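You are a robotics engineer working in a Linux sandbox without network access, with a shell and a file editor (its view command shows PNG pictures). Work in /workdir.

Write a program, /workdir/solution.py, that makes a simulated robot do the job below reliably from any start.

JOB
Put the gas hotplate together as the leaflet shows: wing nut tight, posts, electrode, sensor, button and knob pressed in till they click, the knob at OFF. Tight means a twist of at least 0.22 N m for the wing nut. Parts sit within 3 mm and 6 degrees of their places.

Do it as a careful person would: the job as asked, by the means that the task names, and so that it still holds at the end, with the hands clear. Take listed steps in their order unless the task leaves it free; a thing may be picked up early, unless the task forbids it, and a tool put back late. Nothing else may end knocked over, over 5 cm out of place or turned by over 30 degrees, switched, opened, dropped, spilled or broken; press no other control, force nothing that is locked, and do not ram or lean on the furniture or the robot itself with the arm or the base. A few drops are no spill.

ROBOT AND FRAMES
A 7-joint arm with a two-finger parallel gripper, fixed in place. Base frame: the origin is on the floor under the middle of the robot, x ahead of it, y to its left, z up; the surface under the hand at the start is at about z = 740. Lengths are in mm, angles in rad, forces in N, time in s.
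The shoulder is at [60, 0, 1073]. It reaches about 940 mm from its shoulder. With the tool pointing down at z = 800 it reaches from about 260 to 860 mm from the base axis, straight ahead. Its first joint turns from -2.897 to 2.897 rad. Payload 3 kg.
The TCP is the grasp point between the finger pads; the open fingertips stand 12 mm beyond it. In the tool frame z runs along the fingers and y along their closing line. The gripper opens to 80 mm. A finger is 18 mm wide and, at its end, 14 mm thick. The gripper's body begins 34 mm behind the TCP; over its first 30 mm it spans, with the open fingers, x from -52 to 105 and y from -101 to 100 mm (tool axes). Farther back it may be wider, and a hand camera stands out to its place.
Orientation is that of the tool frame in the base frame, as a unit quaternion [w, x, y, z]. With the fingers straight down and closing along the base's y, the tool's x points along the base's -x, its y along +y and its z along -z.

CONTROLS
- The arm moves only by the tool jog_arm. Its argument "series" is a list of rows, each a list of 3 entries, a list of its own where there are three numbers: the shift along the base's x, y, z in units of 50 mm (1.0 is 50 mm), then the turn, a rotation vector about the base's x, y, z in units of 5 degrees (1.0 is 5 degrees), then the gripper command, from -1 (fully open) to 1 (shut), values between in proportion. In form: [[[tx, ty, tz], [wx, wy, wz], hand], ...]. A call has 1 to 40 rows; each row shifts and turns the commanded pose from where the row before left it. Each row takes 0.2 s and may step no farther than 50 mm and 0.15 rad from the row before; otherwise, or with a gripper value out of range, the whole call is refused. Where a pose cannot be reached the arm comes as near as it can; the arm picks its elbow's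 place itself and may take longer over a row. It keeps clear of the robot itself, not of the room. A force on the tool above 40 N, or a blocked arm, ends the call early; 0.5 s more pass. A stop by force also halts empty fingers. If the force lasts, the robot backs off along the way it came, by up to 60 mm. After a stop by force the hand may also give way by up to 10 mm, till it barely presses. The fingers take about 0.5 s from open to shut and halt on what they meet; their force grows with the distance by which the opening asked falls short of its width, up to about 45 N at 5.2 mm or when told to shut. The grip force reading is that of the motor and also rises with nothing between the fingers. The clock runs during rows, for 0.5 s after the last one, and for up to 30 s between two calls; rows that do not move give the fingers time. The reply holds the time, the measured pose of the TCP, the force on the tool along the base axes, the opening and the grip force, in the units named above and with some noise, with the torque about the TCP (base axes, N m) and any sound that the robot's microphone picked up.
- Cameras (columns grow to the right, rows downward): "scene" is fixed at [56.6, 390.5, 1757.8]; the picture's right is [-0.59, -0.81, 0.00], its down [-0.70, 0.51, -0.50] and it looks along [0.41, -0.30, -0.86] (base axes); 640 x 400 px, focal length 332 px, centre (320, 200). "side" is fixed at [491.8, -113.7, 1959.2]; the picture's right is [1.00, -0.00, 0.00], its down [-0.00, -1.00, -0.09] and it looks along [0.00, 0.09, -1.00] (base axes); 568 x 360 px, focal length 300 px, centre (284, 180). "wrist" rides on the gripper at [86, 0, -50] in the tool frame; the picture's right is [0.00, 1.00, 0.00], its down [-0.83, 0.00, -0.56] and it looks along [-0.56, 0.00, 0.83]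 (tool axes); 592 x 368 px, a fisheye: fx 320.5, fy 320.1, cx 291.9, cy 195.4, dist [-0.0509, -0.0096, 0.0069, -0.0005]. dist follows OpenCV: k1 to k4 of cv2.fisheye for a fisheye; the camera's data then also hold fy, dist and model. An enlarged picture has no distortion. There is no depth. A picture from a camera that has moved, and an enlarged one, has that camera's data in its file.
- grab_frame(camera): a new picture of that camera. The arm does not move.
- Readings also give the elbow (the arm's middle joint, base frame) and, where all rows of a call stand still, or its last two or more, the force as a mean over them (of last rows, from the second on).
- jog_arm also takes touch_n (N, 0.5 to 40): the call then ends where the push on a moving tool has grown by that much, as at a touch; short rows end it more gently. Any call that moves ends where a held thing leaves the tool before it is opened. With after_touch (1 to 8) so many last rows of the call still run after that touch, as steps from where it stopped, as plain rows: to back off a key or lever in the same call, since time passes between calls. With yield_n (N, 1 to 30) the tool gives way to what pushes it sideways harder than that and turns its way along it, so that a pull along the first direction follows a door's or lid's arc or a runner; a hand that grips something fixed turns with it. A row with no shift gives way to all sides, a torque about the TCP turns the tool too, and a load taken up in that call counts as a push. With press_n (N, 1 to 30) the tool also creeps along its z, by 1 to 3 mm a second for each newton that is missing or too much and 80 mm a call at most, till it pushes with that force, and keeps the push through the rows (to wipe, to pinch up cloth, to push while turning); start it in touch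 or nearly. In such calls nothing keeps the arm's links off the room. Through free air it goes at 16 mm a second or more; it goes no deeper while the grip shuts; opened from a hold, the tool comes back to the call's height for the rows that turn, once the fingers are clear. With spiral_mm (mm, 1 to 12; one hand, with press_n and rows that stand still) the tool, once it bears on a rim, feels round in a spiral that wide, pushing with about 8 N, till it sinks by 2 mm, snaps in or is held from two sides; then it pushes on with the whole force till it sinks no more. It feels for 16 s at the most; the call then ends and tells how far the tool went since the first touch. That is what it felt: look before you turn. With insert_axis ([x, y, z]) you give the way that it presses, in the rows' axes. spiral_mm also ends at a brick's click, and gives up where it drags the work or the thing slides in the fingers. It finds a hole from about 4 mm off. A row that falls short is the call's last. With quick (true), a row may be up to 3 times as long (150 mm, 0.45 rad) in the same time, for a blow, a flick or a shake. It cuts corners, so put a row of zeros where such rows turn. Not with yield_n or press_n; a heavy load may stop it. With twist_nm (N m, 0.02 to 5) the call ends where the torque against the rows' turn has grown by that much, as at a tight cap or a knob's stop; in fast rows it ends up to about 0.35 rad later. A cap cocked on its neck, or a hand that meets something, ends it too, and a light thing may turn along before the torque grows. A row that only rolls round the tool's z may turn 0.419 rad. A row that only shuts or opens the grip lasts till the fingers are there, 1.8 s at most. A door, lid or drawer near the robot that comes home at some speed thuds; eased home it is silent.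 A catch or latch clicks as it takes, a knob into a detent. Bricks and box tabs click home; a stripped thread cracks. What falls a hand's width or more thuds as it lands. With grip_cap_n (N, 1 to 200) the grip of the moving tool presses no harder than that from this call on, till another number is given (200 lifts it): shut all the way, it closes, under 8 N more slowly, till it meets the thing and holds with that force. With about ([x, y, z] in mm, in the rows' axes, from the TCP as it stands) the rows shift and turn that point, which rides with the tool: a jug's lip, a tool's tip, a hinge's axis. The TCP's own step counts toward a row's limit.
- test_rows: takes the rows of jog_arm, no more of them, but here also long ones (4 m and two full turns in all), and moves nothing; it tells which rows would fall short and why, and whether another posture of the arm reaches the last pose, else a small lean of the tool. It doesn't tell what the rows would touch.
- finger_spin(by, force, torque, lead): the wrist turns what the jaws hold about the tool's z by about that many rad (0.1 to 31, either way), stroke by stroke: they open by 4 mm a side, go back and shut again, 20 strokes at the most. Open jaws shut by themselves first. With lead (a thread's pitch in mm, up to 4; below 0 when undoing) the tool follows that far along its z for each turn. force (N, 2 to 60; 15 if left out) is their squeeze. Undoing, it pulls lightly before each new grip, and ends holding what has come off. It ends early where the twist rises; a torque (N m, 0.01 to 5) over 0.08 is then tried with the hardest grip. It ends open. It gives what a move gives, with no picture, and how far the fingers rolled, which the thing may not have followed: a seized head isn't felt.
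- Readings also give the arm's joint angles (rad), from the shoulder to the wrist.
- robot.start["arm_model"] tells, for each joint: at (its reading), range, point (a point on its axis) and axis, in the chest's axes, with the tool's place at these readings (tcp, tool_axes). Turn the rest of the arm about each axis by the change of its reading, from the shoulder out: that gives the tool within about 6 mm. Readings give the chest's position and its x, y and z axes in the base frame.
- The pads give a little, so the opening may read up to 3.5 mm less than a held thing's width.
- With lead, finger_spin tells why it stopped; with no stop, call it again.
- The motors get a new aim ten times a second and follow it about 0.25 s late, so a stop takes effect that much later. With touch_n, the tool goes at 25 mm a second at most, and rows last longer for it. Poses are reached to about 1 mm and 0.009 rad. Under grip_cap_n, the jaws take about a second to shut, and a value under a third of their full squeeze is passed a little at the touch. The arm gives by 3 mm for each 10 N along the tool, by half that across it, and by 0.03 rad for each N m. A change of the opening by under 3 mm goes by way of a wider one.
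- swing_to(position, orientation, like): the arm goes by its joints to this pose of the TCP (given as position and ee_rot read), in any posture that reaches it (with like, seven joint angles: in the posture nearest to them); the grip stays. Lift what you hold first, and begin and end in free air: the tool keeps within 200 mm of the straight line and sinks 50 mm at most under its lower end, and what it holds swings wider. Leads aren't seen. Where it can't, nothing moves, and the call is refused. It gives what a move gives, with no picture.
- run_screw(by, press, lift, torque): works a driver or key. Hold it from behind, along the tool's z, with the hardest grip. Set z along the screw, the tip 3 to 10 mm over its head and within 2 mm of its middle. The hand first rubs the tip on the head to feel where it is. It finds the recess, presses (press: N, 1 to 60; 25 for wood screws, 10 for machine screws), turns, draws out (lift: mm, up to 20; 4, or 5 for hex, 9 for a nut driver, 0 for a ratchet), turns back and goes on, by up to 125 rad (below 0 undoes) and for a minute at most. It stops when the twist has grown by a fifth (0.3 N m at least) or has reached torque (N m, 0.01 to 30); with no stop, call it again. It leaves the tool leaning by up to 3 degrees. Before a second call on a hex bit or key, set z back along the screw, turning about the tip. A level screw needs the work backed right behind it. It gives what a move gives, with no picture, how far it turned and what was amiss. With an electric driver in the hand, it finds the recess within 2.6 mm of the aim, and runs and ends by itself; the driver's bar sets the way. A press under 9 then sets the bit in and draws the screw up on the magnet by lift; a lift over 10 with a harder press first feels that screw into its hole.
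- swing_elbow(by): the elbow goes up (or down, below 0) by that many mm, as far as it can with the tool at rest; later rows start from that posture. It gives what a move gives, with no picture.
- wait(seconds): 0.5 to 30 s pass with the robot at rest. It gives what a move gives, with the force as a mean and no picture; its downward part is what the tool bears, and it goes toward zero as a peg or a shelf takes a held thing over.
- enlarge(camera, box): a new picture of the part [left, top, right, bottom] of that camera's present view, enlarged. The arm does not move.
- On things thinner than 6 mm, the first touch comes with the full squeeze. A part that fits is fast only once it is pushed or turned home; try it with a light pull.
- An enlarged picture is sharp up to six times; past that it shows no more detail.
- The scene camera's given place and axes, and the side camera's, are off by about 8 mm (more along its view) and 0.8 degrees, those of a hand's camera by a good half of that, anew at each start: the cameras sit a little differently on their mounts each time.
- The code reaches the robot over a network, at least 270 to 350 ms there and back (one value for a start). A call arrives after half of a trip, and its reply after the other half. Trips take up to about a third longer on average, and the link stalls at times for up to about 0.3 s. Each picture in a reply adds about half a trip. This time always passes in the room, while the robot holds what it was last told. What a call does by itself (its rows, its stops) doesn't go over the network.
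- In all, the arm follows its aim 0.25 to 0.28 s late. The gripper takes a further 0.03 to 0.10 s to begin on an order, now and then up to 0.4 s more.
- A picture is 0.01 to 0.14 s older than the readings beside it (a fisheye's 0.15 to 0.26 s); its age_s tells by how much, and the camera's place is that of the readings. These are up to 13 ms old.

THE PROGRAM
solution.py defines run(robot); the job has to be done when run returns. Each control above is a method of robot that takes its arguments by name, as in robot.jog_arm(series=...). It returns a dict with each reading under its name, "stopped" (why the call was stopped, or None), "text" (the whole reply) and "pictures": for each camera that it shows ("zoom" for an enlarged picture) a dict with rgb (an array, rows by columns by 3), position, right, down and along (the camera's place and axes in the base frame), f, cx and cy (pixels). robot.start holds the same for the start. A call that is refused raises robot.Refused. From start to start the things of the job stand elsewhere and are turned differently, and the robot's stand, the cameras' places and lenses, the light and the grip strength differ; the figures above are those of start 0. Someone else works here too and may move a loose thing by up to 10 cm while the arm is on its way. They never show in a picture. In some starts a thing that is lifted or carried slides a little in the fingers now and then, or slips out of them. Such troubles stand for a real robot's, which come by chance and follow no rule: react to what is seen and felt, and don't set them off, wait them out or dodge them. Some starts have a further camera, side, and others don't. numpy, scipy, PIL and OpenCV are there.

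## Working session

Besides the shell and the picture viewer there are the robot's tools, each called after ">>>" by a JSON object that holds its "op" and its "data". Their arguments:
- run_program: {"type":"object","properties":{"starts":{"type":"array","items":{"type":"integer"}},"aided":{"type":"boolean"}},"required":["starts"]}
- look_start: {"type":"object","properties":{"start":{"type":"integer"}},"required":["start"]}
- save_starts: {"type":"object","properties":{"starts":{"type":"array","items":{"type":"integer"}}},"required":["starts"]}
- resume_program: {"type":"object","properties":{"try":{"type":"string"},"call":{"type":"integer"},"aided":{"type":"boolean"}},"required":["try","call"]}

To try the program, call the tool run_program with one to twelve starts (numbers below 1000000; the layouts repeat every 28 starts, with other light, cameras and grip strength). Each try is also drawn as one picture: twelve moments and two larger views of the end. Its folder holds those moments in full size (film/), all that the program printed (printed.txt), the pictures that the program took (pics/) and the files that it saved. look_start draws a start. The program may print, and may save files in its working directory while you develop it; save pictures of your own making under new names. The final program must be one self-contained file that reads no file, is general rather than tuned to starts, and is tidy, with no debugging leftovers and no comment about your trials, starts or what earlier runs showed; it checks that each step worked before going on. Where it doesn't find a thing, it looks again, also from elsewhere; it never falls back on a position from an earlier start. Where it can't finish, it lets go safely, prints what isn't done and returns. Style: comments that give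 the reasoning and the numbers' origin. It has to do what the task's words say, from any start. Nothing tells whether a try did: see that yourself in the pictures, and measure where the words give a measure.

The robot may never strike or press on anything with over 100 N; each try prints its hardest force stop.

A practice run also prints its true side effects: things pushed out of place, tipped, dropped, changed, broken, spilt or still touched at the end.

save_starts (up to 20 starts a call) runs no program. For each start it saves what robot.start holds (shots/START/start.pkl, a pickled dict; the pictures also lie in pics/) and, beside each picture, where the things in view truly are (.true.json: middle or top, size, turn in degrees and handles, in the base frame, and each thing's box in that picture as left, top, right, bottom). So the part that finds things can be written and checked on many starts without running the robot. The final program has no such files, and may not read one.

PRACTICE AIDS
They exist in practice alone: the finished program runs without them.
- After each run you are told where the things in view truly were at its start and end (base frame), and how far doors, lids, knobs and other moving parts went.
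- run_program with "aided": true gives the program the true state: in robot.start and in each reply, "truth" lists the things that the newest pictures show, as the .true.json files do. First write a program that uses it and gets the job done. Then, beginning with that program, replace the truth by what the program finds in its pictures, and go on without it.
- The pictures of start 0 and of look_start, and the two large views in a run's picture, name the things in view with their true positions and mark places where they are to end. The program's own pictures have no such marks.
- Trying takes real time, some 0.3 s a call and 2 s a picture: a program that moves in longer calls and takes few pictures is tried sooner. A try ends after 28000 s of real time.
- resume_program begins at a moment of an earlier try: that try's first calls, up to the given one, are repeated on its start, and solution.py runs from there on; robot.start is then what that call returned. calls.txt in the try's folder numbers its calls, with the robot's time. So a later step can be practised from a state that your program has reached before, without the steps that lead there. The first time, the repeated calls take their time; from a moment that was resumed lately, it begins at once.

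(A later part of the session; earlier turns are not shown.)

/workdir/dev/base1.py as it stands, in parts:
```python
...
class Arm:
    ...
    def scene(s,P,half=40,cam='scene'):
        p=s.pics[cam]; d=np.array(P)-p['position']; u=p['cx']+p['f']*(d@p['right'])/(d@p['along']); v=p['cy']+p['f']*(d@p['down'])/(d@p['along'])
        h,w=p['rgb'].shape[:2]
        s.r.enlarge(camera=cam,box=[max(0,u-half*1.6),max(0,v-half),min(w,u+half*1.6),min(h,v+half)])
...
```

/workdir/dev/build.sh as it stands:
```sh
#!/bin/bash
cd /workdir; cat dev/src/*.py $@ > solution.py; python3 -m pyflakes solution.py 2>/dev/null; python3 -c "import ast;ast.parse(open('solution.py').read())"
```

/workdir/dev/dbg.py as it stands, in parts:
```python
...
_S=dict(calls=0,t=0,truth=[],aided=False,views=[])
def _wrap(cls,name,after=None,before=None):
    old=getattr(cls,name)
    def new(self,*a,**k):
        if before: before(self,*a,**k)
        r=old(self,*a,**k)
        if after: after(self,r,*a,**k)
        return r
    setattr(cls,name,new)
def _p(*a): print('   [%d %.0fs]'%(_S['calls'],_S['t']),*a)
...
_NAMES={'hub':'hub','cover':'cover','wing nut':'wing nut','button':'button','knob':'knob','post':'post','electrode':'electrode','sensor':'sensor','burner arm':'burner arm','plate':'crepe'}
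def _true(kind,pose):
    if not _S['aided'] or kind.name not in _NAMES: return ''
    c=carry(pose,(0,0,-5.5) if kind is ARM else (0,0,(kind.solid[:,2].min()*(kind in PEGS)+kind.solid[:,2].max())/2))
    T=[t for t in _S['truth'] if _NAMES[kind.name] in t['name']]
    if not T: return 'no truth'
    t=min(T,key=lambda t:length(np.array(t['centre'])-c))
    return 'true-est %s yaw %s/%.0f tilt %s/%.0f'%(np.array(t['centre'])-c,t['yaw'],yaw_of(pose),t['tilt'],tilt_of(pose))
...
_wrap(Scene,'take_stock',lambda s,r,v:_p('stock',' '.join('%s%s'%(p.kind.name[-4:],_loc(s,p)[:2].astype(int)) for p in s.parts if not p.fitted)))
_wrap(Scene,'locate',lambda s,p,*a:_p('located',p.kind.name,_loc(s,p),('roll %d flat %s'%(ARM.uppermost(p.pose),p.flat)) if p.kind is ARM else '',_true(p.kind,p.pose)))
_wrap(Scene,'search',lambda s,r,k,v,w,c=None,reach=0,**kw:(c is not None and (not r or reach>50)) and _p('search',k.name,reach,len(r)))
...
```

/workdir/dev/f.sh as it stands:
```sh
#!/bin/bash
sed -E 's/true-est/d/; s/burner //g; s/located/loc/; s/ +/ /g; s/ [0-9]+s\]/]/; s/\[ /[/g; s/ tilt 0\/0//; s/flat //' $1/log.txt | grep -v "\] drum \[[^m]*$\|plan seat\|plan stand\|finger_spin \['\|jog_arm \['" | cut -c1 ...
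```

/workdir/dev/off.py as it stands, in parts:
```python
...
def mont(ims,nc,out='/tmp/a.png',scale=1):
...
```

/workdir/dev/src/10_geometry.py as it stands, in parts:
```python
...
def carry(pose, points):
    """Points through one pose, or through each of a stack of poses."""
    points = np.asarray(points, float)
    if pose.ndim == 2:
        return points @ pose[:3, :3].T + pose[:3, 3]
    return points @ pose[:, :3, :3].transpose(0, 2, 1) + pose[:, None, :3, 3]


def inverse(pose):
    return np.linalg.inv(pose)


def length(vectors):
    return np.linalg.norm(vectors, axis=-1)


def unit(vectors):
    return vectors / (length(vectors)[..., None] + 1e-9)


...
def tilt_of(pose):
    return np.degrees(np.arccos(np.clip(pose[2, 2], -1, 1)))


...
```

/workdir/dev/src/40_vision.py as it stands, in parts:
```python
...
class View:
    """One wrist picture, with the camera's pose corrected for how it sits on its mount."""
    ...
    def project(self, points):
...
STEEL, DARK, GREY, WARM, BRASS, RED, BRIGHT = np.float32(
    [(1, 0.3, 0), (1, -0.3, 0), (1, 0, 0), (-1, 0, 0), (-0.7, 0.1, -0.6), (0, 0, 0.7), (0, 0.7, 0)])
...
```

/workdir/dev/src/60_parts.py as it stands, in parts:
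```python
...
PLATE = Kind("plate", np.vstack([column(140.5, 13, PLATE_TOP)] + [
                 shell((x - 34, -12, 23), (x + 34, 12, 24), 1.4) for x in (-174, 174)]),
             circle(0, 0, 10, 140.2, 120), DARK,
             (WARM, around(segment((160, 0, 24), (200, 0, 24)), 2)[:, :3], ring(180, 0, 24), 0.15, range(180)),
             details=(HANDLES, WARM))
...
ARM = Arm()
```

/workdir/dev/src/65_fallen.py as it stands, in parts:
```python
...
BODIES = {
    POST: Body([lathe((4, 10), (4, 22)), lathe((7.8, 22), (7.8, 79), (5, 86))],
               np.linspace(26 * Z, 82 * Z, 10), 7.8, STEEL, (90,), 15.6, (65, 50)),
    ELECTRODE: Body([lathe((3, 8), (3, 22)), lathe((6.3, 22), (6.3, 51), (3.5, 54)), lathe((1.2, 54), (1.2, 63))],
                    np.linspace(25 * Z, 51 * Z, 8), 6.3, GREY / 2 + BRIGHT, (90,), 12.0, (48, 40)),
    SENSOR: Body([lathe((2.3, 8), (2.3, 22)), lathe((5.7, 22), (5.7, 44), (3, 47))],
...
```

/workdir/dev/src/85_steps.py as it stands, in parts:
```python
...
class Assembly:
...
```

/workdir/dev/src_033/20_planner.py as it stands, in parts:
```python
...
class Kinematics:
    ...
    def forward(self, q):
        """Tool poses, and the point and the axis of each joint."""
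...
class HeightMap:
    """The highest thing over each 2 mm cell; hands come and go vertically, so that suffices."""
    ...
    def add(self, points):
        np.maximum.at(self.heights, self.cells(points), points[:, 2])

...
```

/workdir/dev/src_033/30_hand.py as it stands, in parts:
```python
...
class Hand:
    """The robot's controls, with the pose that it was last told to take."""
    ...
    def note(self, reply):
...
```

```bash
cd /workdir; cat > dev/fault.py <<'EOF'

# ---- practice only: lets parts go on purpose, to exercise the recovery
import random as _r
_F=dict(armed=None,n=0,seen=set(),step='')
_P={'burner arm':.25,'plate':.8,'post':.4}
def _letgo(hand,direction):
    rows=[[(direction*12/50).tolist(),[0,0,0],1-min(hand.width+14,80)/40]]*2+[[[0,0,0],[0,0,0],1-min(hand.width+14,80)/40]]*2+[[[0,0,0],[0,0,0],1]]*4
    _F['armed']=None; _F['n']+=1; _p('INJECT'); hand.note(hand.robot.jog_arm(series=rows)); hand.aim=hand.pose
def _arm(s,r,part,T,w):
    first=_F['step'] not in _F['seen']; seat=part.kind is not ARM or length((T.target[:3,3]-s.scene.drum[:3,3])[:2])<100
    _F['armed']=None
    if first and (seat or _r.random()<.2) and _F['n']<7:
        _F['seen'].add(_F['step'])
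        if _r.random()<_P.get(part.kind.name,.45): _F['armed']=_r.randint(2,11) if part.kind is PLATE else _r.uniform(.15,1.1)
_wrap(Mover,'grasp',_arm)
_sw=Hand.swing
def _swing(s,goal,q):
    u=_F['armed']
    if isinstance(u,float) and s.load is not None:
        _F['armed']=None; u=min(u,1); part=s.q+u*(q-s.q); p=s.kin.forward(part[None])[0][0]; d=unit((goal-s.pose)[:3,3]*[1,1,0])*(u<1)
        _sw(s,p,part); _letgo(s,d)
    _sw(s,goal,q)
Hand.swing=_swing
def _wp2(s):
    if isinstance(_F['armed'],int):
        _F['armed']-=1
        if _F['armed']==0: _letgo(s.hand,0*X)
Assembly.watch_plate=_wp2
_ach2=achieve
def achieve(job,name,step):
    _F['step']=name+str(_S['calls']); return _ach2(job,name,step)
EOF
cat >> dev/dbg.py <<'EOF'
import zlib as _z
def _hunted(s,r,views,ground,centre,reach,seats):
    kind=[k for k in BODIES if BODIES[k] is s][0]; J=_S['job']; T=[]
    if _S['aided']: T=[t for t in J.hand.robot.grab_frame(camera='wrist')['truth'] if _NAMES[kind.name] in t['name']]; _S['truth']=T
    _S['hunts']=_S.get('hunts',0)+1
    if _S['hunts']<60: open('hunt%02d.pkl'%_S['hunts'],'wb').write(_z.compress(_pk.dumps(dict(kind=kind.name,views=[dict(lens={k:x for k,x in v.lens.items() if k!='rgb'},rgb=v.rgb,pose=v.pose,open=v.open) for v in views],ground=ground.heights,centre=centre,reach=reach,seats=list(seats),truth=T,drum=J.scene.drum)),1))
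    _p('find',_S['hunts'],kind.name,reach,len(views),'%.2f'%r[0][0],carry(inverse(J.scene.drum),carry(r[0][1],s.middle)).round(),_true(kind,r[0][1]))
_wrap(Body,'find',_hunted)
_wrap(Assembly,'look_round',None,lambda s:_S.update(job=s))
_wrap(Assembly,'set_upright',None,lambda s,p:_p('set upright',p.kind.name,'tilt %.0f'%tilt_of(p.pose)))
_wrap(Scene,'still_there',lambda s,r,p:r or _p('doubt',_true(p.kind,p.pose)))
EOF
sed -i "s/_wrap(Scene,'locate',lambda s,p,\*a:_p/_wrap(Scene,'locate',lambda s,p,*a,**k:(p.kind is not PLATE or len(s.all(POST))==sum(q.fitted for q in s.all(POST))) and _p/" dev/dbg.py
sed -i "s/\] drum \\\\\[\[^m\]\*\$\\\\|plan seat\\\\|plan stand/&/" dev/f.sh
dev/build.sh dev/dbg.py dev/fault.py
```

```text
(no output)
```

>>> {"op": "run_program", "data": {"starts": [4,6,9,11], "aided": true}}

```text
start 4: the program ran to its end; ended at 12124 s after 6360 calls; force stops 5, the hardest at 40 N; side effects: none; picture: runs/034_start4/film.png
truly, at the start (base frame, mm): gas hotplate drum middle [576.0, -90.0, 784.0], turned -90.0 degrees; burner hub middle [412.0, 164.0, 754.0], turned -174.0 degrees; burner arm middle [423.0, -424.0, 747.0], turned 32.0 degrees; burner arm middle [533.0, -308.0, 762.0], turned -89.0 degrees; burner arm middle [562.0, -532.0, 747.0], turned -88.0 degrees; burner arm middle [420.0, -296.0, 747.0], turned -140.0 degrees; burner arm middle [795.0, -297.0, 747.0], turned -65.0 degrees; burner arm middle [725.0, -529.0, 747.0], turned -83.0 degrees; burner cover middle [411.0, 435.0, 745.0], turned -72.0 degrees; crepe plate middle [621.0, 354.0, 752.0], turned -94.0 degrees; wing nut middle [346.0, 199.0, 749.0], turned -104.0 degrees; plate post middle [623.0, -437.0, 788.0], turned -91.0 degrees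; plate post middle [668.0, -438.0, 788.0], turned -91.0 degrees; plate post middle [713.0, -438.0, 788.0], turned -91.0 degrees; spark electrode middle [578.0, -437.0, 776.0], turned -91.0 degrees; flame sensor middle [533.0, -436.0, 776.0], turned -91.0 degrees
truly, at the end (base frame, mm): gas hotplate drum middle [580.0, -71.0, 784.0], turned -103.0 degrees; burner hub middle [618.0, -80.0, 776.0], turned 139.0 degrees; burner arm middle [691.0, 5.0, 769.0], turned 136.0 degrees; burner arm middle [676.0, -132.0, 792.0], turned -50.0 degrees; burner arm middle [558.0, -99.0, 791.0], turned -163.0 degrees; burner arm middle [604.0, -141.0, 792.0], turned -104.0 degrees; burner arm middle [677.0, -61.0, 792.0], turned 16.0 degrees; burner arm middle [571.0, -37.0, 791.0], turned 136.0 degrees; burner cover middle [618.0, -80.0, 808.0], turned -130.0 degrees; crepe plate middle [622.0, 201.0, 789.0], turned -95.0 degrees; wing nut middle [592.0, -3.0, 770.0], turned -160.0 degrees; plate post middle [738.0, -60.0, 775.0], turned 57.0 degrees; plate post middle [695.0, -82.0, 770.0], turned -87.0 degrees; plate post middle [711.0, -122.0, 775.0], turned -40.0 degrees; spark electrode middle [513.0, -80.0, 769.0], turned 107.0 degrees; flame sensor middle [665.0, -175.0, 768.0], turned 72.0 degrees
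['!!! GAVE UP burner arm 2', '!!! GAVE UP burner arm 6', '!!! GAVE UP wing nut', '!!! GAVE UP electrode', '!!! GAVE UP sensor', '!!! GAVE UP post', '!!! GAVE UP post', '!!! GAVE UP post', '!!! GAVE UP button', '!!! GAVE UP knob', '!!! GAVE UP plate'] drops 4 troubles 142    [6360 12124s] end cpu 3160 mem 461

start 6: the program ran to its end; ended at 6550 s after 3289 calls; force stops 1, the hardest at 40 N; side effects: gas post1 on the floor; picture: runs/034_start6/film.png
truly, at the start (base frame, mm): gas hotplate drum middle [556.0, 1.0, 784.0], turned -92.0 degrees; burner hub middle [401.0, 198.0, 754.0], turned 108.0 degrees; burner arm middle [792.0, -93.0, 747.0], turned 68.0 degrees; burner arm middle [394.0, -237.0, 747.0], turned 9.0 degrees; burner arm middle [509.0, -411.0, 747.0], turned -172.0 degrees; burner arm middle [787.0, -365.0, 747.0], turned 100.0 degrees; burner arm middle [646.0, -258.0, 762.0], turned -160.0 degrees; burner arm middle [788.0, -211.0, 747.0], turned 172.0 degrees; burner cover middle [442.0, 551.0, 745.0], turned -90.0 degrees; crepe plate middle [637.0, 414.0, 752.0], turned -95.0 degrees; wing nut middle [441.0, 286.0, 749.0], turned 76.0 degrees; plate post middle [596.0, -331.0, 788.0], turned -91.0 degrees; plate post middle [641.0, -331.0, 788.0], turned -91.0 degrees; plate post middle [686.0, -332.0, 788.0], turned -91.0 degrees; spark electrode middle [551.0, -330.0, 776.0], turned -91.0 degrees; flame sensor middle [506.0, -330.0, 776.0], turned -91.0 degrees
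truly, at the end (base frame, mm): gas hotplate drum middle [560.0, -3.0, 784.0], turned -95.0 degrees; burner hub middle [599.0, -6.0, 776.0], turned 85.0 degrees; burner arm middle [548.0, 30.0, 791.0], turned 145.0 degrees; burner arm middle [650.0, -43.0, 792.0], turned -35.0 degrees; burner arm middle [592.0, -69.0, 792.0], turned -96.0 degrees; burner arm middle [656.0, 20.0, 792.0], turned 25.0 degrees; burner arm middle [542.0, -32.0, 792.0], turned -155.0 degrees; burner arm middle [605.0, 56.0, 792.0], turned 85.0 degrees; burner cover middle [578.0, 161.0, 745.0], turned 57.0 degrees; crepe plate middle [589.0, 96.0, 826.0], turned -92.0 degrees; plate post middle [1041.0, 723.0, 8.0], turned -80.0 degrees; plate post middle [716.0, -17.0, 802.0], turned -1.0 degrees; plate post middle [530.0, -102.0, 802.0], turned -76.0 degrees; spark electrode middle [527.0, 0.0, 796.0], turned -168.0 degrees; flame sensor middle [629.0, -72.0, 796.0], turned -76.0 degrees; gas knob middle [428.0, 35.0, 811.0], turned -92.0 degrees
['!!! GAVE UP cover', '!!! GAVE UP wing nut', '!!! GAVE UP post', '!!! GAVE UP button', '!!! GAVE UP plate'] drops 14 troubles 55    [3287 6549s] end cpu 1297 mem 467

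start 9: the program ran to its end; ended at 15735 s after 8074 calls; force stops 0; side effects: none; picture: runs/034_start9/film.png
truly, at the start (base frame, mm): gas hotplate drum middle [692.0, -2.0, 784.0], turned -89.0 degrees; burner hub middle [471.0, 268.0, 754.0], turned -94.0 degrees; burner arm middle [631.0, -233.0, 755.0], turned 6.0 degrees; burner arm middle [826.0, -423.0, 747.0], turned -82.0 degrees; burner arm middle [502.0, -286.0, 747.0], turned 43.0 degrees; burner arm middle [474.0, -3.0, 747.0], turned 68.0 degrees; burner arm middle [791.0, -188.0, 751.0], turned 163.0 degrees; burner arm middle [901.0, -272.0, 747.0], turned -34.0 degrees; burner cover middle [532.0, 617.0, 745.0], turned -116.0 degrees; crepe plate middle [733.0, 396.0, 752.0], turned 88.0 degrees; wing nut middle [551.0, 219.0, 749.0], turned -95.0 degrees; plate post middle [710.0, -335.0, 788.0], turned -90.0 degrees; plate post middle [755.0, -335.0, 788.0], turned -90.0 degrees; plate post middle [800.0, -335.0, 788.0], turned -90.0 degrees; spark electrode middle [665.0, -335.0, 776.0], turned -90.0 degrees; flame sensor middle [620.0, -335.0, 776.0], turned -90.0 degrees
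truly, at the end (base frame, mm): gas hotplate drum middle [702.0, -2.0, 784.0], turned -89.0 degrees; burner hub middle [741.0, -2.0, 776.0], turned -149.0 degrees; burner arm middle [850.0, -211.0, 755.0], turned 9.0 degrees; burner arm middle [826.0, -423.0, 747.0], turned -82.0 degrees; burner arm middle [795.0, 30.0, 792.0], turned 31.0 degrees; burner arm middle [825.0, -127.0, 747.0], turned -172.0 degrees; burner arm middle [918.0, -283.0, 747.0], turned -32.0 degrees; burner cover middle [740.0, -2.0, 806.0], turned -162.0 degrees; crepe plate middle [728.0, 77.0, 828.0], turned 91.0 degrees; plate post middle [817.0, -36.0, 770.0], turned 118.0 degrees; plate post middle [511.0, 731.0, 748.0], turned -66.0 degrees; plate post middle [645.0, 62.0, 770.0], turned -31.0 degrees; spark electrode middle [635.0, -13.0, 769.0], turned -61.0 degrees; gas knob middle [515.0, 312.0, 751.0], turned 32.0 degrees
['!!! GAVE UP burner arm 2', '!!! GAVE UP burner arm 3', '!!! GAVE UP burner arm 4', '!!! GAVE UP burner arm 5', '!!! GAVE UP burner arm 6', '!!! GAVE UP wing nut', '!!! GAVE UP electrode', '!!! GAVE UP sensor', '!!! GAVE UP post', '!!! GAVE UP post', '!!! GAVE UP post', '!!! GAVE UP button', '!!! GAVE UP knob', '!!! GAVE UP plate'] drops 8 troubles 136    [8073 15734s] end cpu 4299 mem 463

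start 11: the program ran to its end; ended at 14340 s after 7428 calls; force stops 1, the hardest at 44 N; side effects: none; picture: runs/034_start11/film.png
truly, at the start (base frame, mm): gas hotplate drum middle [379.0, -436.0, 784.0], turned -135.0 degrees; burner hub middle [488.0, -264.0, 754.0], turned -146.0 degrees; burner arm middle [118.0, -456.0, 747.0], turned 28.0 degrees; burner arm middle [34.0, -565.0, 747.0], turned 95.0 degrees; burner arm middle [140.0, -831.0, 747.0], turned -131.0 degrees; burner arm middle [164.0, -533.0, 757.0], turned -15.0 degrees; burner arm middle [328.0, -807.0, 747.0], turned -116.0 degrees; burner arm middle [396.0, -718.0, 747.0], turned 39.0 degrees; burner cover middle [436.0, -90.0, 745.0], turned -142.0 degrees; crepe plate middle [680.0, -165.0, 752.0], turned -136.0 degrees; wing nut middle [492.0, -46.0, 749.0], turned -130.0 degrees; plate post middle [159.0, -704.0, 788.0], turned -141.0 degrees; plate post middle [188.0, -739.0, 788.0], turned -141.0 degrees; plate post middle [216.0, -774.0, 788.0], turned -141.0 degrees; spark electrode middle [131.0, -670.0, 776.0], turned -141.0 degrees; flame sensor middle [102.0, -635.0, 776.0], turned -141.0 degrees
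truly, at the end (base frame, mm): gas hotplate drum middle [387.0, -451.0, 784.0], turned -138.0 degrees; burner hub middle [412.0, -480.0, 776.0], turned 157.0 degrees; burner arm middle [425.0, -542.0, 792.0], turned -77.0 degrees; burner arm middle [353.0, -459.0, 792.0], turned 163.0 degrees; burner arm middle [401.0, -418.0, 792.0], turned 103.0 degrees; burner arm middle [365.0, -521.0, 792.0], turned -137.0 degrees; burner arm middle [520.0, -465.0, 769.0], turned -70.0 degrees; burner arm middle [446.0, -373.0, 778.0], turned 168.0 degrees; burner cover middle [443.0, -99.0, 745.0], turned -139.0 degrees; crepe plate middle [417.0, -467.0, 832.0], turned -136.0 degrees; wing nut middle [530.0, -191.0, 749.0], turned -95.0 degrees; plate post middle [486.0, -510.0, 770.0], turned 22.0 degrees; plate post middle [469.0, -508.0, 770.0], turned -158.0 degrees; plate post middle [451.0, -536.0, 770.0], turned -147.0 degrees; spark electrode middle [343.0, -385.0, 769.0], turned 149.0 degrees; flame sensor middle [352.0, -518.0, 768.0], turned -14.0 degrees
['!!! GAVE UP burner arm 5', '!!! GAVE UP burner arm 6', '!!! GAVE UP cover', '!!! GAVE UP wing nut', '!!! GAVE UP electrode', '!!! GAVE UP sensor', '!!! GAVE UP post', '!!! GAVE UP post', '!!! GAVE UP post', '!!! GAVE UP button', '!!! GAVE UP knob', '!!! GAVE UP plate'] drops 7 troubles 132    [7428 14340s] end cpu 3673 mem 462
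```

```bash
cd /workdir; wc -l runs/034*/log.txt; dev/f.sh runs/034_start9 120 | head -120
```

```text
  1507 runs/034_start11/log.txt
  1328 runs/034_start4/log.txt
   947 runs/034_start6/log.txt
  1631 runs/034_start9/log.txt
  5413 total
 [17] drum [730. -1.7 739.7] 1.00 mount [0.1 -1.8 -1.7] [0.1 -0.2 0.2] table [63.3 119. 0.3]
 [37] stock flet[196 240] late[9 398] rack[-27 -333] nsor[-117 -331] rode[-72 -332] post[-27 -333] post[18 -334] post[63
survey: done
 [39] loc hub [-256. 274. 28.] d [1.5 0.4 -0. ] yaw -94.0/26
 [39] grasp hub cost 4.4 tilt 0 open 80 
 [42] doubt d [78.5 48.4 -0. ] yaw -90.0/26
hub: the hub has been moved
 [46] search hub 20 0
 [48] search hub 130 1
 [50] loc hub [-177. 320. 28.] d [0.9 1.2 0. ] yaw -90.0/30
 [50] grasp hub cost 4.4 tilt 0 open 80 
 [54] held w 58.6
 [60] in hand d [1.2 -1. -0.2] yaw -149.0/-29 w 58.6
 [61] lower 4.0 N gap 9.4 [-0.1 0.9 -1.2] w 58.6
 [62] lower 8.0 N gap -0.1 [0. 3. -0.4] w 58.6
hub: done
 [71] loc arm [-252. 1. 7.] roll 270 True d [1. 0.2 -0. ] yaw 68.0/68 tilt 90/90
 [71] plan bed
 [71] grasp arm cost 10.0 tilt 45 open 64 ('askew', (array([-30.5, -13.4, 44.8, 0.1, -0. , 5.1, 64.4, 0.2]), np.float64(
 [79] held w 12.1
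 [83] lower 3.0 N gap 14.9 [0.2 0.2 0. ] w 12.1
 [84] in hand d [0.2 -0. -10.8] yaw 70.0/70 tilt 90/90 w 12.1
 [85] lower 1.5 N gap 24.3 [0.4 -0.1 0.7] w 12.1
 [86] lower 7.0 N gap 1.3 [1.2 -0.5 2.1] w 12.1
 [92] loc arm [9. 400. 21.] roll 270 True d [1. -0.6 -1. ] yaw 70.0/70 tilt 90/90
 [92] grasp arm cost 1.3 tilt 12 open 38 
 [95] doubt d [1. -0.6 -1. ] yaw 70.0/70 tilt 90/90
arm 1: the arm has been moved
 [103] loc arm [9. 400. 21.] roll 270 True d [0.9 -0. -1. ] yaw 70.0/69 tilt 90/90
 [103] grasp arm cost 1.1 tilt 12 open 38 
 [107] held w 12.0
 [114] in hand d [-1.1 1.1 -0.6] yaw 95.0/-1 tilt 90/90 w 12.0
 [115] lower 1.5 N gap -0.1 [0.7 0. -0.3] w 12.0
 [117] plan bed
 [117] grasp arm cost 2.3 tilt 65 open 39 
 [125] held w 13.2
 [131] in hand d [1.2 -0.3 0. ] yaw 30.0/31 tilt 6/6 w 13.1
 [132] lower 1.5 N gap -0.2 [0.9 -0.3 0.2] w 13.1
 [138] loc arm [11. 398. 26.] roll 0 False d [0.9 0.3 -0.2] yaw 31.0/30 tilt 6/7
 [138] grasp arm cost 1.0 tilt 5 open 39 
 [143] held w 12.9
 [146] INJECT
arm 1: the part slipped out of the fingers
 [147] DROP arm hand [73. 31. 148.] from [12. 398. 36.]
 [149] now [(array([54., 29., 34.]), 180)]
 [161] search arm 130 0
 [169] find 1 arm 120 3 0.12 [22. -49. 67.] d [28.9 73.7 -29.5] yaw -96.0/-110 tilt 180/57
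 [177] find 2 arm 120 3 0.29 [-161. 55. 61.] d [215.2 -22.3 -21.3] yaw -96.0/1 tilt 180/2
 [185] find 3 arm 20 3 0.29 [-182. 54. 54.] d [236.3 -22.2 -25.3] yaw -96.0/-179 tilt 180/169
 [193] find 4 arm 20 3 0.34 [-164. 54. 55.] d [217.7 -22.7 -26.1] yaw -96.0/1 tilt 180/166
 [201] find 5 arm 20 3 0.06 [96. 82. 71.] d [-46.1 -51.9 -37.1] yaw -96.0/8 tilt 180/90
 [201] loc arm [-164. 54. 55.] roll 180 False d [217.7 -21.4 -26.2] yaw -96.0/1 tilt 180/180
 [201] plan bed
 [201] grasp arm cost 17.5 tilt 7 open 77 ('askew', (array([-36. , 2.8, 3.8, -6. , 0.9, 3.2, 77. , -0.4]), np.float64(10
arm 1: the fingers missed the arm
 [215] search arm 130 0
 [223] find 6 arm 120 3 0.40 [-205. -14. 62.] d [106.2 -213.5 -40.7] yaw 6.0/-89 tilt 90/2
 [231] find 7 arm 20 3 0.40 [-206. 8. 66.] d [259. 25.2 -26. ] yaw -96.0/-89 tilt 180/1
 [239] find 8 arm 20 3 0.40 [-206. 10. 65.] d [259.1 23.5 -25. ] yaw -96.0/-89 tilt 180/1
 [239] loc arm [-206. 10. 65.] roll 180 False d [259. 23.5 -36. ] yaw -96.0/-89 tilt 180/180
 [239] plan bed
 [239] grasp arm cost 6.6 tilt 0 open 22 
arm 1: the fingers missed the arm
 [251] search arm 130 0
 [259] find 9 arm 120 3 0.41 [-206. 12. 64.] d [258.9 21.9 -24.2] yaw -96.0/91 tilt 180/1
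 [267] find 10 arm 20 3 0.33 [-206. 10. 65.] d [258.9 23. -24.6] yaw -96.0/91 tilt 180/1
 [275] find 11 arm 20 3 0.40 [-206. 8. 66.] d [259.1 25. -26. ] yaw -96.0/91 tilt 180/2
 [283] find 12 arm 20 3 0.33 [-164. 53. 56.] d [217.5 -21.6 -26.8] yaw -96.0/-179 tilt 180/167
 [283] loc arm [-206. 8. 66.] roll 180 False d [259. 25. -37.] yaw -96.0/91 tilt 180/180
 [283] plan bed
 [283] grasp arm cost 6.6 tilt 0 open 39 
arm 1: the fingers missed the arm
 [295] search arm 130 0
 [303] find 13 arm 120 3 0.43 [-205. -14. 61.] d [107. -213.2 -51. ] yaw 6.0/-87 tilt 90/168
 [311] find 14 arm 20 3 0.38 [-205. -11. 65.] d [106.4 -216.5 -44.5] yaw 6.0/-89 tilt 90/1
 [319] find 15 arm 20 3 0.38 [-206. 6. 64.] d [106.8 -233.3 -43.5] yaw 6.0/91 tilt 90/1
 [327] find 16 arm 20 3 0.33 [-164. 53. 56.] d [217.5 -21.9 -26.8] yaw -96.0/1 tilt 180/165
 [327] loc arm [-206. 6. 64.] roll 180 False d [106.7 -233.3 -54.5] yaw 6.0/91 tilt 90/180
 [327] plan bed
 [327] grasp arm cost 7.7 tilt 12 open 22 
arm 1: the fingers missed the arm
 [339] search arm 130 0
 [347] find 17 arm 120 3 0.44 [-206. -14. 61.] d [107.1 -213.1 -50.5] yaw 6.0/93 tilt 90/169
 [355] find 18 arm 20 3 0.39 [-205. -14. 61.] d [105.3 -214.7 -39.8] yaw 6.0/-87 tilt 90/12
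 [363] find 19 arm 20 3 0.40 [-206. 10. 64.] d [259.1 23.2 -24.6] yaw -96.0/91 tilt 180/0
 [371] find 20 arm 20 3 0.27 [-164. 55. 64.] d [217.6 -22.5 -24.2] yaw -96.0/-179 tilt 180/1
 [371] loc arm [-206. 10. 64.] roll 180 False d [259.1 23.1 -35.6] yaw -96.0/91 tilt 180/180
 [371] plan bed
 [371] grasp arm cost 8.1 tilt 0 open 39 
arm 1: the fingers missed the arm
 [383] search arm 130 0
 [391] find 21 arm 120 3 0.44 [-206. -14. 60.] d [107.2 -213. -50.5] yaw 6.0/-87 tilt 90/168
 [399] find 22 arm 20 3 0.28 [-205. -15. 67.] d [106.1 -213. -46. ] yaw 6.0/-89 tilt 90/1
 [407] find 23 arm 20 3 0.26 [-164. 55. 64.] d [217.7 -22.3 -24.5] yaw -96.0/-179 tilt 180/1
 [415] find 24 arm 20 3 0.30 [-182. -55. 54.] d [82.3 -171.9 -44.2] yaw 6.0/1 tilt 90/171
 [435] stock flet[196 240] rack[-27 -333] late[9 398] nsor[-117 -331] rode[-72 -332] post[-27 -333] post[18 -334] post[6
 [439] loc arm [-231. -284. 7.] roll 270 True d [1.9 -0.6 0. ] yaw 43.0/43 tilt 90/90
 [439] grasp arm cost 1.7 tilt 24 open 38 
 [444] held w 12.5
 [450] in hand d [-0.2 0.9 -0.9] yaw -8.0/-9 tilt 90/90 w 12.5
 [451] lower 1.5 N gap 0.4 [1.2 1. 0.8] w 12.5
 [453] plan bed
 [453] grasp arm cost 2.3 tilt 65 open 39 
 [460] held w 13.1
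 [466] in hand d [1.5 0.5 0.4] yaw 47.0/48 tilt 6/7 w 13.1
 [467] lower 1.5 N gap -0.4 [0.3 0.6 0.3] w 13.1
 [473] loc arm [10. 399. 25.] roll 0 False d [-0.5 0.5 1. ] yaw 48.0/47 tilt 6/6
 [473] grasp arm cost 0.9 tilt 6 open 39 
 [478] held w 12.9
 [484] in hand d [-0.2 0.3 1.1] yaw 31.0/31 w 12.9
 [485] lower 4.0 N gap 5.9 [-1.2 0.4 -0.2] w 12.9
 [486] lower 7.0 N gap -0.7 [-2.8 0.7 4.3] w 12.9
arm 1: done
 [496] loc arm [-104. -235. 15.] roll 270 True d [1.2 0.2 0. ] yaw 6.0/7 tilt 90/90
 [496] plan bed
 [496] grasp arm cost 16.1 tilt 18 open 77 ('askew', (array([-9.4, 58.4, 16.5, -6.5, 0.3, 2.6, 77. , -0.6]), np.float64(
 [502] jog_arm STOPPED stopped in row 4: the held thing left the tool; the commanded pose is now the measured one
arm 2: the fingers missed the arm
 [513] loc arm [-87. -226. 15.] roll 270 False d [1.1 0. 0.7] yaw 18.0/18 tilt 90/90
 [513] plan bed
```

```bash
cd /workdir
cat > dev/g.sh <<'EOF'
#!/bin/bash
# troubles only, runs of equal lines folded
dev/f.sh $1 ${2:-100} | grep -v "^ \[[0-9]*\] \(find\|search\|plan\|held\|lower\|in hand\|grasp\|loc\|stock\|doubt\|drum\|INJECT\|heard\|spiral\|jog_arm\|set up\)" | uniq -c | sed -E 's/^ +1 //; s/^ +//'
EOF
chmod +x dev/g.sh; dev/g.sh runs/034_start6
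```

```text
survey: done
hub: done
arm 1: the part slipped out of the fingers
[104] DROP arm hand [54. -31. 160.] from [27. 418. 33.]
[106] now [(array([55., -32., 52.]), 0)]
arm 1: done
arm 2: done
arm 3: done
arm 4: the arm has been moved
arm 4: the part slipped out of the fingers
[284] DROP arm hand [78. 241. 120.] from [28. 416. 32.]
[286] now [(array([96., 228., 11.]), 180)]
arm 4: done
arm 5: done
arm 6: done
cover: the part slipped out of the fingers
[478] DROP cover hand [17. 188. 135.] from [-176. 544. 15.]
[480] now [(array([-23., 160., 5.]), 180)]
11 cover: the hand has no room to take the cover
!!! GAVE UP cover
[559] finger_spin STOPPED the twist at the wrist rose to the torque asked for
wing nut: the wing nut does not take the thread
[559] DROP wing nut hand [-0. -2. 87.] from [-165. 280. 14.]
[561] now [(array([-0., -2., 83.]), 0)]
wing nut: the part slipped out of the fingers
[584] DROP wing nut hand [1. -0. 113.] from [0. 0. 87.]
[586] now [(array([1., -1., 83.]), 0)]
wing nut: the part slipped out of the fingers
[609] DROP wing nut hand [-1. 1. 108.] from [0. -0. 87.]
[611] now [(array([-4., -2., 88.]), 3)]
wing nut: the part slipped out of the fingers
[634] DROP wing nut hand [-1. 0. 108.] from [0. -1. 87.]
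[636] now [(array([-4., -3., 89.]), 4)]
wing nut: the part slipped out of the fingers
[659] DROP wing nut hand [2. -1. 112.] from [1. -2. 87.]
[661] now [(array([2., -3., 83.]), 0)]
wing nut: the part slipped out of the fingers
[684] DROP wing nut hand [-1. -1. 107.] from [2. -2. 87.]
[686] now [(array([-3., -5., 89.]), 4)]
wing nut: the part slipped out of the fingers
[709] DROP wing nut hand [1. -3. 108.] from [3. -3. 87.]
[711] now [(array([-2., -7., 90.]), 4)]
5 wing nut: the hand has no room to take the wing nut
!!! GAVE UP wing nut
electrode: the part slipped out of the fingers
[816] DROP electrode hand [-46. -42. 189.] from [-30. -331. 47.]
[818] now [(array([-44., -65., 49.]), 0)]
electrode: done
sensor: done
post: the part slipped out of the fingers
[899] DROP post hand [101. -143. 197.] from [27. -323. 76.]
[901] now [(array([108., -142., 15.]), 102)]
2 post: done
12 post: the post does not stay upright
!!! GAVE UP post
button: the part slipped out of the fingers
[2768] DROP button hand [-149. 7. 149.] from [-128. 157. 19.]
[2770] now []
11 button: the hand has no room to take the button
!!! GAVE UP button
knob: done
plate: the part slipped out of the fingers
[3037] DROP plate hand [1. -67. 215.] from [4. 242. 17.]
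[3039] now [(array([-18., 100., 86.]), 7)]
plate: the plate is nowhere to be seen
!!! GAVE UP plate
[3287] end cpu 1297 mem 467
```

```bash
cd /workdir; for s in 4 11; do echo == $s; dev/g.sh runs/034_start$s 80| head -42; done; echo == 9; dev/g.sh runs/034_start9 80 | sed -n 10,40p
```

```text
== 4
survey: done
hub: done
arm 1: done
arm 2: the part slipped out of the fingers
[90] DROP arm hand [-0. 111. 166.] from [-199. -343. 15.]
[92] now [(array([76., 87., 30.]), 6)]
11 arm 2: the fingers missed the arm
!!! GAVE UP arm 2
arm 3: the hand has no room to take the arm
3 arm 3: the arm has been moved
arm 3: an arm does not lie in its seat
arm 3: done
arm 4: the arm has been moved
arm 4: done
arm 5: done
2 arm 6: the fingers missed the arm
arm 6: the fingers met something at the arm
arm 6: the arm has been moved
arm 6: the fingers missed the arm
arm 6: the arm has been moved
arm 6: the fingers missed the arm
arm 6: the hand has no room to take the arm
4 arm 6: the camera cannot be brought there
!!! GAVE UP arm 6
7 cover: the cover does not go down on the arms
cover: done
wing nut: the part slipped out of the fingers
[1785] DROP wing nut hand [-31. 78. 127.] from [-299. 255. 15.]
[1787] now [(array([-33., 80., 31.]), 129)]
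11 wing nut: the hand has no room to take the wing nut
!!! GAVE UP wing nut
electrode: the electrode has been moved
electrode: the electrode does not click
electrode: the fingers met something at the electrode
electrode: the electrode does not click
electrode: the fingers missed the electrode
7 electrode: the hand has no room to take the electrode
!!! GAVE UP electrode
sensor: the sensor does not click
11 sensor: the hand has no room to take the sensor
!!! GAVE UP sensor
post: the part slipped out of the fingers
== 11
survey: done
hub: done
arm 1: done
arm 2: the arm has been moved
arm 2: the part slipped out of the fingers
[152] DROP arm hand [18. 231. 121.] from [-17. 404. 34.]
[154] now [(array([22., 236., 16.]), 94), (array([21., 236., 16.]), 94)]
arm 2: the arm has been moved
arm 2: done
arm 3: done
arm 4: the part slipped out of the fingers
[349] DROP arm hand [-27. 80. 148.] from [-16. 402. 34.]
[351] now [(array([-56., 97., 39.]), 0)]
arm 4: the fingers missed the arm
arm 4: the arm has been moved
arm 4: done
arm 5: the part slipped out of the fingers
[603] DROP arm hand [64. 96. 143.] from [-13. 404. 34.]
[605] now [(array([63., 91., 30.]), 90), (array([-56., 97., 39.]), 0)]
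11 arm 5: the fingers missed the arm
!!! GAVE UP arm 5
5 arm 6: the fingers missed the arm
arm 6: the fingers met something at the arm
2 arm 6: the fingers missed the arm
4 arm 6: the fingers met something at the arm
!!! GAVE UP arm 6
12 cover: the cover does not go down on the arms
!!! GAVE UP cover
wing nut: the part slipped out of the fingers
[1970] DROP wing nut hand [-100. 241. 99.] from [-234. 355. 15.]
[1972] now [(array([-105., 281., 10.]), 0)]
11 wing nut: the hand has no room to take the wing nut
!!! GAVE UP wing nut
electrode: the electrode has been moved
electrode: the part slipped out of the fingers
[2053] DROP electrode hand [-42. -74. 165.] from [-50. -341. 48.]
[2055] now [(array([-52., -101., 55.]), 18)]
5 electrode: the fingers met something at the electrode
electrode: the electrode does not click
electrode: the fingers missed the electrode
3 electrode: the hand has no room to take the electrode
!!! GAVE UP electrode
== 9
2 arm 2: the fingers missed the arm
arm 2: the fingers met something at the arm
arm 2: the fingers missed the arm
arm 2: the fingers met something at the arm
arm 2: the fingers missed the arm
arm 2: the fingers met something at the arm
arm 2: the fingers missed the arm
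4 arm 2: the fingers met something at the arm
!!! GAVE UP arm 2
5 arm 3: the fingers met something at the arm
3 arm 3: the fingers missed the arm
arm 3: the fingers met something at the arm
arm 3: the arm has been moved
2 arm 3: the fingers met something at the arm
!!! GAVE UP arm 3
3 arm 4: the fingers met something at the arm
arm 4: the arm has been moved
arm 4: the fingers missed the arm
7 arm 4: the hand has no room to take the arm
!!! GAVE UP arm 4
12 arm 5: the hand has no room to take the arm
!!! GAVE UP arm 5
12 arm 6: the hand has no room to take the arm
!!! GAVE UP arm 6
cover: done
[1279] finger_spin STOPPED the twist at the wrist rose to the torque asked for
wing nut: the wing nut does not take the thread
[1279] DROP wing nut hand [1. 0. 89.] from [-175. 223. 14.]
[1281] now [(array([1., 1., 82.]), 0)]
wing nut: the hand has no room to take the wing nut
wing nut: the fingers met something at the wing nut
```

```bash
cd /workdir; sed -n '/^burner arm 1: done/,/GAVE UP burner arm 2/p' runs/034_start9/log.txt | sed -E 's/np.float64|np.int64|array|burner |true-est//g; s/ +/ /g; s/ [0-9]+s\]/]/; s/([0-9]\.[0-9])[0-9]+/\1/g' | grep -v "plan bed" | cut -c1-150 | head -60; grep -m4 "finger_spin \[" runs/034_start9/log.txt | cut -c1-700
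```

```text
arm 1: done
 [496] located arm [-104. -235. 15.] roll 270 flat True [1.2 0.2 0. ] yaw 6.0/7 tilt 90/90
 [496] grasp arm cost 16.1 tilt 18 open 77 ('askew', (([-9.4, 58.4, 16.5, -6.5, 0.3, 2.6, 77. , -0.6]), (7.6), (2.0), (4)))
 [502] jog_arm STOPPED stopped in row 4: the held thing left the tool; the commanded pose is now the measured one
arm 2: the fingers missed the arm
 [513] located arm [ -87. -226. 15.] roll 270 flat False [1.1 0. 0.7] yaw 18.0/18 tilt 90/90
 [513] grasp arm cost 12.1 tilt 25 open 77 ('askew', (([ 3.6, 60.9, 24.8, 3. , -0.1, 4.8, 77. , -1. ]), (4.8), (1.0), (26)))
arm 2: the fingers missed the arm
 [530] search arm 20 0
 [532] search arm 130 1
 [536] located arm [ -56. -227. 14.] roll 270 flat False [1.3 0.2 1.3] yaw 17.0/17 tilt 90/90
 [536] grasp arm cost 13.5 tilt 7 open 77 ('askew', (([-13.7, 58.2, 7.1, 0.8, 0. , 2.8, 76.8, -0.4]), (4.4), (2.0), (13)))
arm 2: the fingers met something at the arm
 [548] located arm [ -54. -227. 14.] roll 270 flat False [ 1.6 -0.3 1. ] yaw 17.0/17 tilt 90/90
 [548] grasp arm cost 12.3 tilt 26 open 75 ('askew', (([-0.7, 61.7, 25.5, 4.4, -0.1, 3.7, 75.1, -0.3]), (5.0), (1.0), (22)))
arm 2: the fingers missed the arm
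 [565] located arm [ -52. -226. 14.] roll 270 flat False [ 1.3 -0.3 1. ] yaw 19.0/18 tilt 90/90
 [565] grasp arm cost 13.3 tilt 3 open 69 ('askew', (([-17. , 56. , 2.4, 2.7, 0.2, 2.8, 69.5, -0.7]), (4.2), (2.0), (19)))
arm 2: the fingers met something at the arm
 [577] located arm [ -49. -227. 14.] roll 270 flat False [ 1.7 -0.5 1. ] yaw 19.0/19 tilt 90/90
 [577] grasp arm cost 12.4 tilt 24 open 80 ('askew', (([ 8. , 64.9, 23.2, 5.5, -0.1, 2. , 79.6, -0.5]), (5.1), (1.0), (29)))
arm 2: the fingers missed the arm
 [594] search arm 20 0
 [596] search arm 130 1
 [600] located arm [ -10. -226. 14.] roll 270 flat False [ 1.5 -0.2 0.9] yaw 16.0/16 tilt 90/90
 [600] grasp arm cost 13.9 tilt 23 open 79 ('askew', (([-14.2, 60.9, 23.2, -0.1, 0.1, 4.9, 78.8, -0.4]), (4.6), (3.0), (22)))
arm 2: the fingers met something at the arm
 [612] search arm 20 0
 [614] search arm 130 1
 [618] search arm 20 0
 [626] find 25 arm 120 3 0.0 [-70. 292. 19.] [ 129.2 -258.2 38.6] yaw 31.0/-38 tilt 0/0
 [646] stock flet[196 240] rack[ -27 -333] late[ 9 398] nsor[-117 -331] rode[ -72 -332] post[ -27 -333] post[ 18 -334] post[ 63 -335] tray[ -39 -215] 
 [650] search arm 20 0
 [652] search arm 130 1
 [656] search arm 20 0
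 [664] find 26 arm 120 3 0.0 [-68. 289. 19.] [ 126.8 -255.4 39. ] yaw 31.0/143 tilt 0/0
 [684] stock flet[196 240] rack[ -27 -333] late[ 9 398] nsor[-117 -331] rode[ -72 -332] post[ -27 -333] post[ 18 -334] post[ 63 -335] tray[ -39 -216] 
 [688] located arm [ -10. -226. 15.] roll 270 flat True [ 1.1 -0.2 0. ] yaw 16.0/16 tilt 90/90
 [688] grasp arm cost 12.6 tilt 18 open 78 ('askew', (([-15.2, 58.5, 17.5, -5. , 0.2, 2.8, 78.3, -1. ]), (6.3), (0.0), (12)))
 [694] jog_arm STOPPED stopped in row 3: the held thing left the tool; the commanded pose is now the measured one
arm 2: the fingers missed the arm
 [705] located arm [ 6. -218. 15.] roll 270 flat False [0.5 0.2 0. ] yaw 23.0/22 tilt 90/90
 [705] grasp arm cost 13.1 tilt 20 open 71 ('askew', (([-21.1, 53.1, 19.6, -4.5, 0.1, 3.8, 71.4, 0.3]), (5.1), (1.0), (32)))
arm 2: the fingers met something at the arm
 [717] located arm [ 8. -218. 13.] roll 270 flat False [ 1.9 -0.1 1.9] yaw 23.0/22 tilt 90/90
 [717] grasp arm cost 14.0 tilt 20 open 80 ('askew', (([-10. , 59.6, 20.1, 2.2, 0. , 6.6, 80. , -0.8]), (6.7), (1.0), (17)))
arm 2: the fingers met something at the arm
 [729] located arm [ 9. -218. 14.] roll 270 flat False [ 1.7 -0.1 1.8] yaw 23.0/22 tilt 90/90
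 [729] grasp arm cost 13.6 tilt 10 open 72 ('askew', (([-24.6, 56.4, 9.8, -2.8, 0. , 3.1, 71.6, 0.7]), (6.4), (0.0), (17)))
arm 2: the fingers met something at the arm
 [741] located arm [ 12. -220. 16.] roll 270 flat False [ 0.2 0. -0.3] yaw 23.0/22 tilt 90/90
 [741] grasp arm cost 13.4 tilt 10 open 76 ('askew', (([-22.4, 57.5, 8.7, -0.7, 0. , 6.6, 76.3, 0.7]), (6.2), (0.0), (34)))
arm 2: the fingers met something at the arm
!!! GAVE UP arm 2
   [1277 2887s] finger_spin ['position: [730.9, -0.7, 832.6]', 'wrist_force: [-0.3, 0.5, -0.6]', 'mean force: [0.03, 0.0, 0.22]', 'wrist_torque: [-0.01, 0.07, 0.0]', 'width: 47.0', 'gripper_force: 0.0', 'fingers rolled: 15.882', 'strokes: 6']
   [1278 2957s] finger_spin ['position: [730.6, -1.2, 829.6]', 'wrist_force: [0.5, -0.2, 0.5]', 'mean force: [-0.07, -0.14, -0.14]', 'wrist_torque: [0.02, -0.01, -0.01]', 'width: 48.3', 'gripper_force: 0.0', 'fingers rolled: 15.708', 'strokes: 6']
   [1279 3036s] finger_spin ['position: [730.8, -1.6, 828.4]', 'wrist_force: [0.1, 1.0, -0.5]', 'mean force: [-0.02, -0.13, 0.14]', 'wrist_torque: [-0.01, 0.01, 0.02]', 'width: 48.0', 'gripper_force: 0.0', 'fingers rolled: 11.537', 'strokes: 7', 'stopped: the twist at the wrist rose to the torque asked for']
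```

```bash
cd /workdir; cat > dev/hunts.py <<'EOF'
exec(open('/workdir/dev/off.py').read())
import zlib
KINDS={k.name:k for k in BODIES}
def H(run,n):
    d=pickle.loads(zlib.decompress(open(f'/workdir/runs/{run}/hunt{n:02d}.pkl','rb').read())); vs=[]
    for x in d['views']:
        lens=dict(x['lens'],rgb=x['rgb']); v=View.__new__(View); v.lens,v.rgb,v.pose,v.open=lens,x['rgb'],x['pose'],x['open']
        v.tone=cv2.GaussianBlur(16*np.sqrt(v.rgb.astype(np.float32)+8),(0,0),0.7); logs=np.log(cv2.GaussianBlur(v.rgb.astype(np.float32),(0,0),0.9)+4)
        v.hues=logs@np.float32([[-1,0,1],[0,1,0],[1,-1,0]]).T; vs.append(v)
    d['views']=vs; W=HeightMap(); W.heights=d['ground']; d['ground']=W; d['kind']=KINDS[d['kind']]; return d
def crop(v,c,r=110,im=None,size=260):
    im=v.rgb if im is None else im; s=r*v.lens['f']/length(np.array(c)-v.pose[:3,3]); u=v.project(np.array(c,float))
    M=np.array([[size/2/s,0,size/2-u[0]*size/2/s],[0,size/2/s,size/2-u[1]*size/2/s]]); return cv2.warpAffine(im,M,(size,size))
EOF
for s in 4 6 9 11; do echo == $s; grep "\] find" runs/034_start$s/log.txt | awk '{k=$5$6; n=$4; if(k!=p && n<60) printf "%s:%s ", n, $5; p=k}' | sed 's/burner/arm/g' | awk '{for(i=1;i<=NF;i++){split($i,a,":"); if(a[2]!=q) printf "%s ",$i; q=a[2]}}'; echo; done
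cat > /tmp/v.py <<'EOF'
exec(open('/workdir/dev/hunts.py').read())
ims=[]
for run,n,c in (('034_start9',1,(54,29,34)),('034_start4',1,(76,87,30)),('034_start6',1,(55,-32,52))):
    d=H(run,n); c=carry(d['drum'],c)
    for v in d['views']: ims.append(crop(v,c,80))
    v=d['views'][2]; sh=v.hues@STEEL; ims.append(crop(v,c,80,np.float32(128+250*(sh-np.median(sh)))))
    sh=v.hues@BRIGHT; ims.append(crop(v,c,80,np.float32(128+200*(sh-np.median(sh)))))
mont(ims,5)
EOF
python3 /tmp/v.py
```

```text
== 4
1:arm 
== 6
1:cover 3:wing 25:electrode 29:post 
== 9
1:arm 27:wing 49:electrode 
== 11
1:arm 
```

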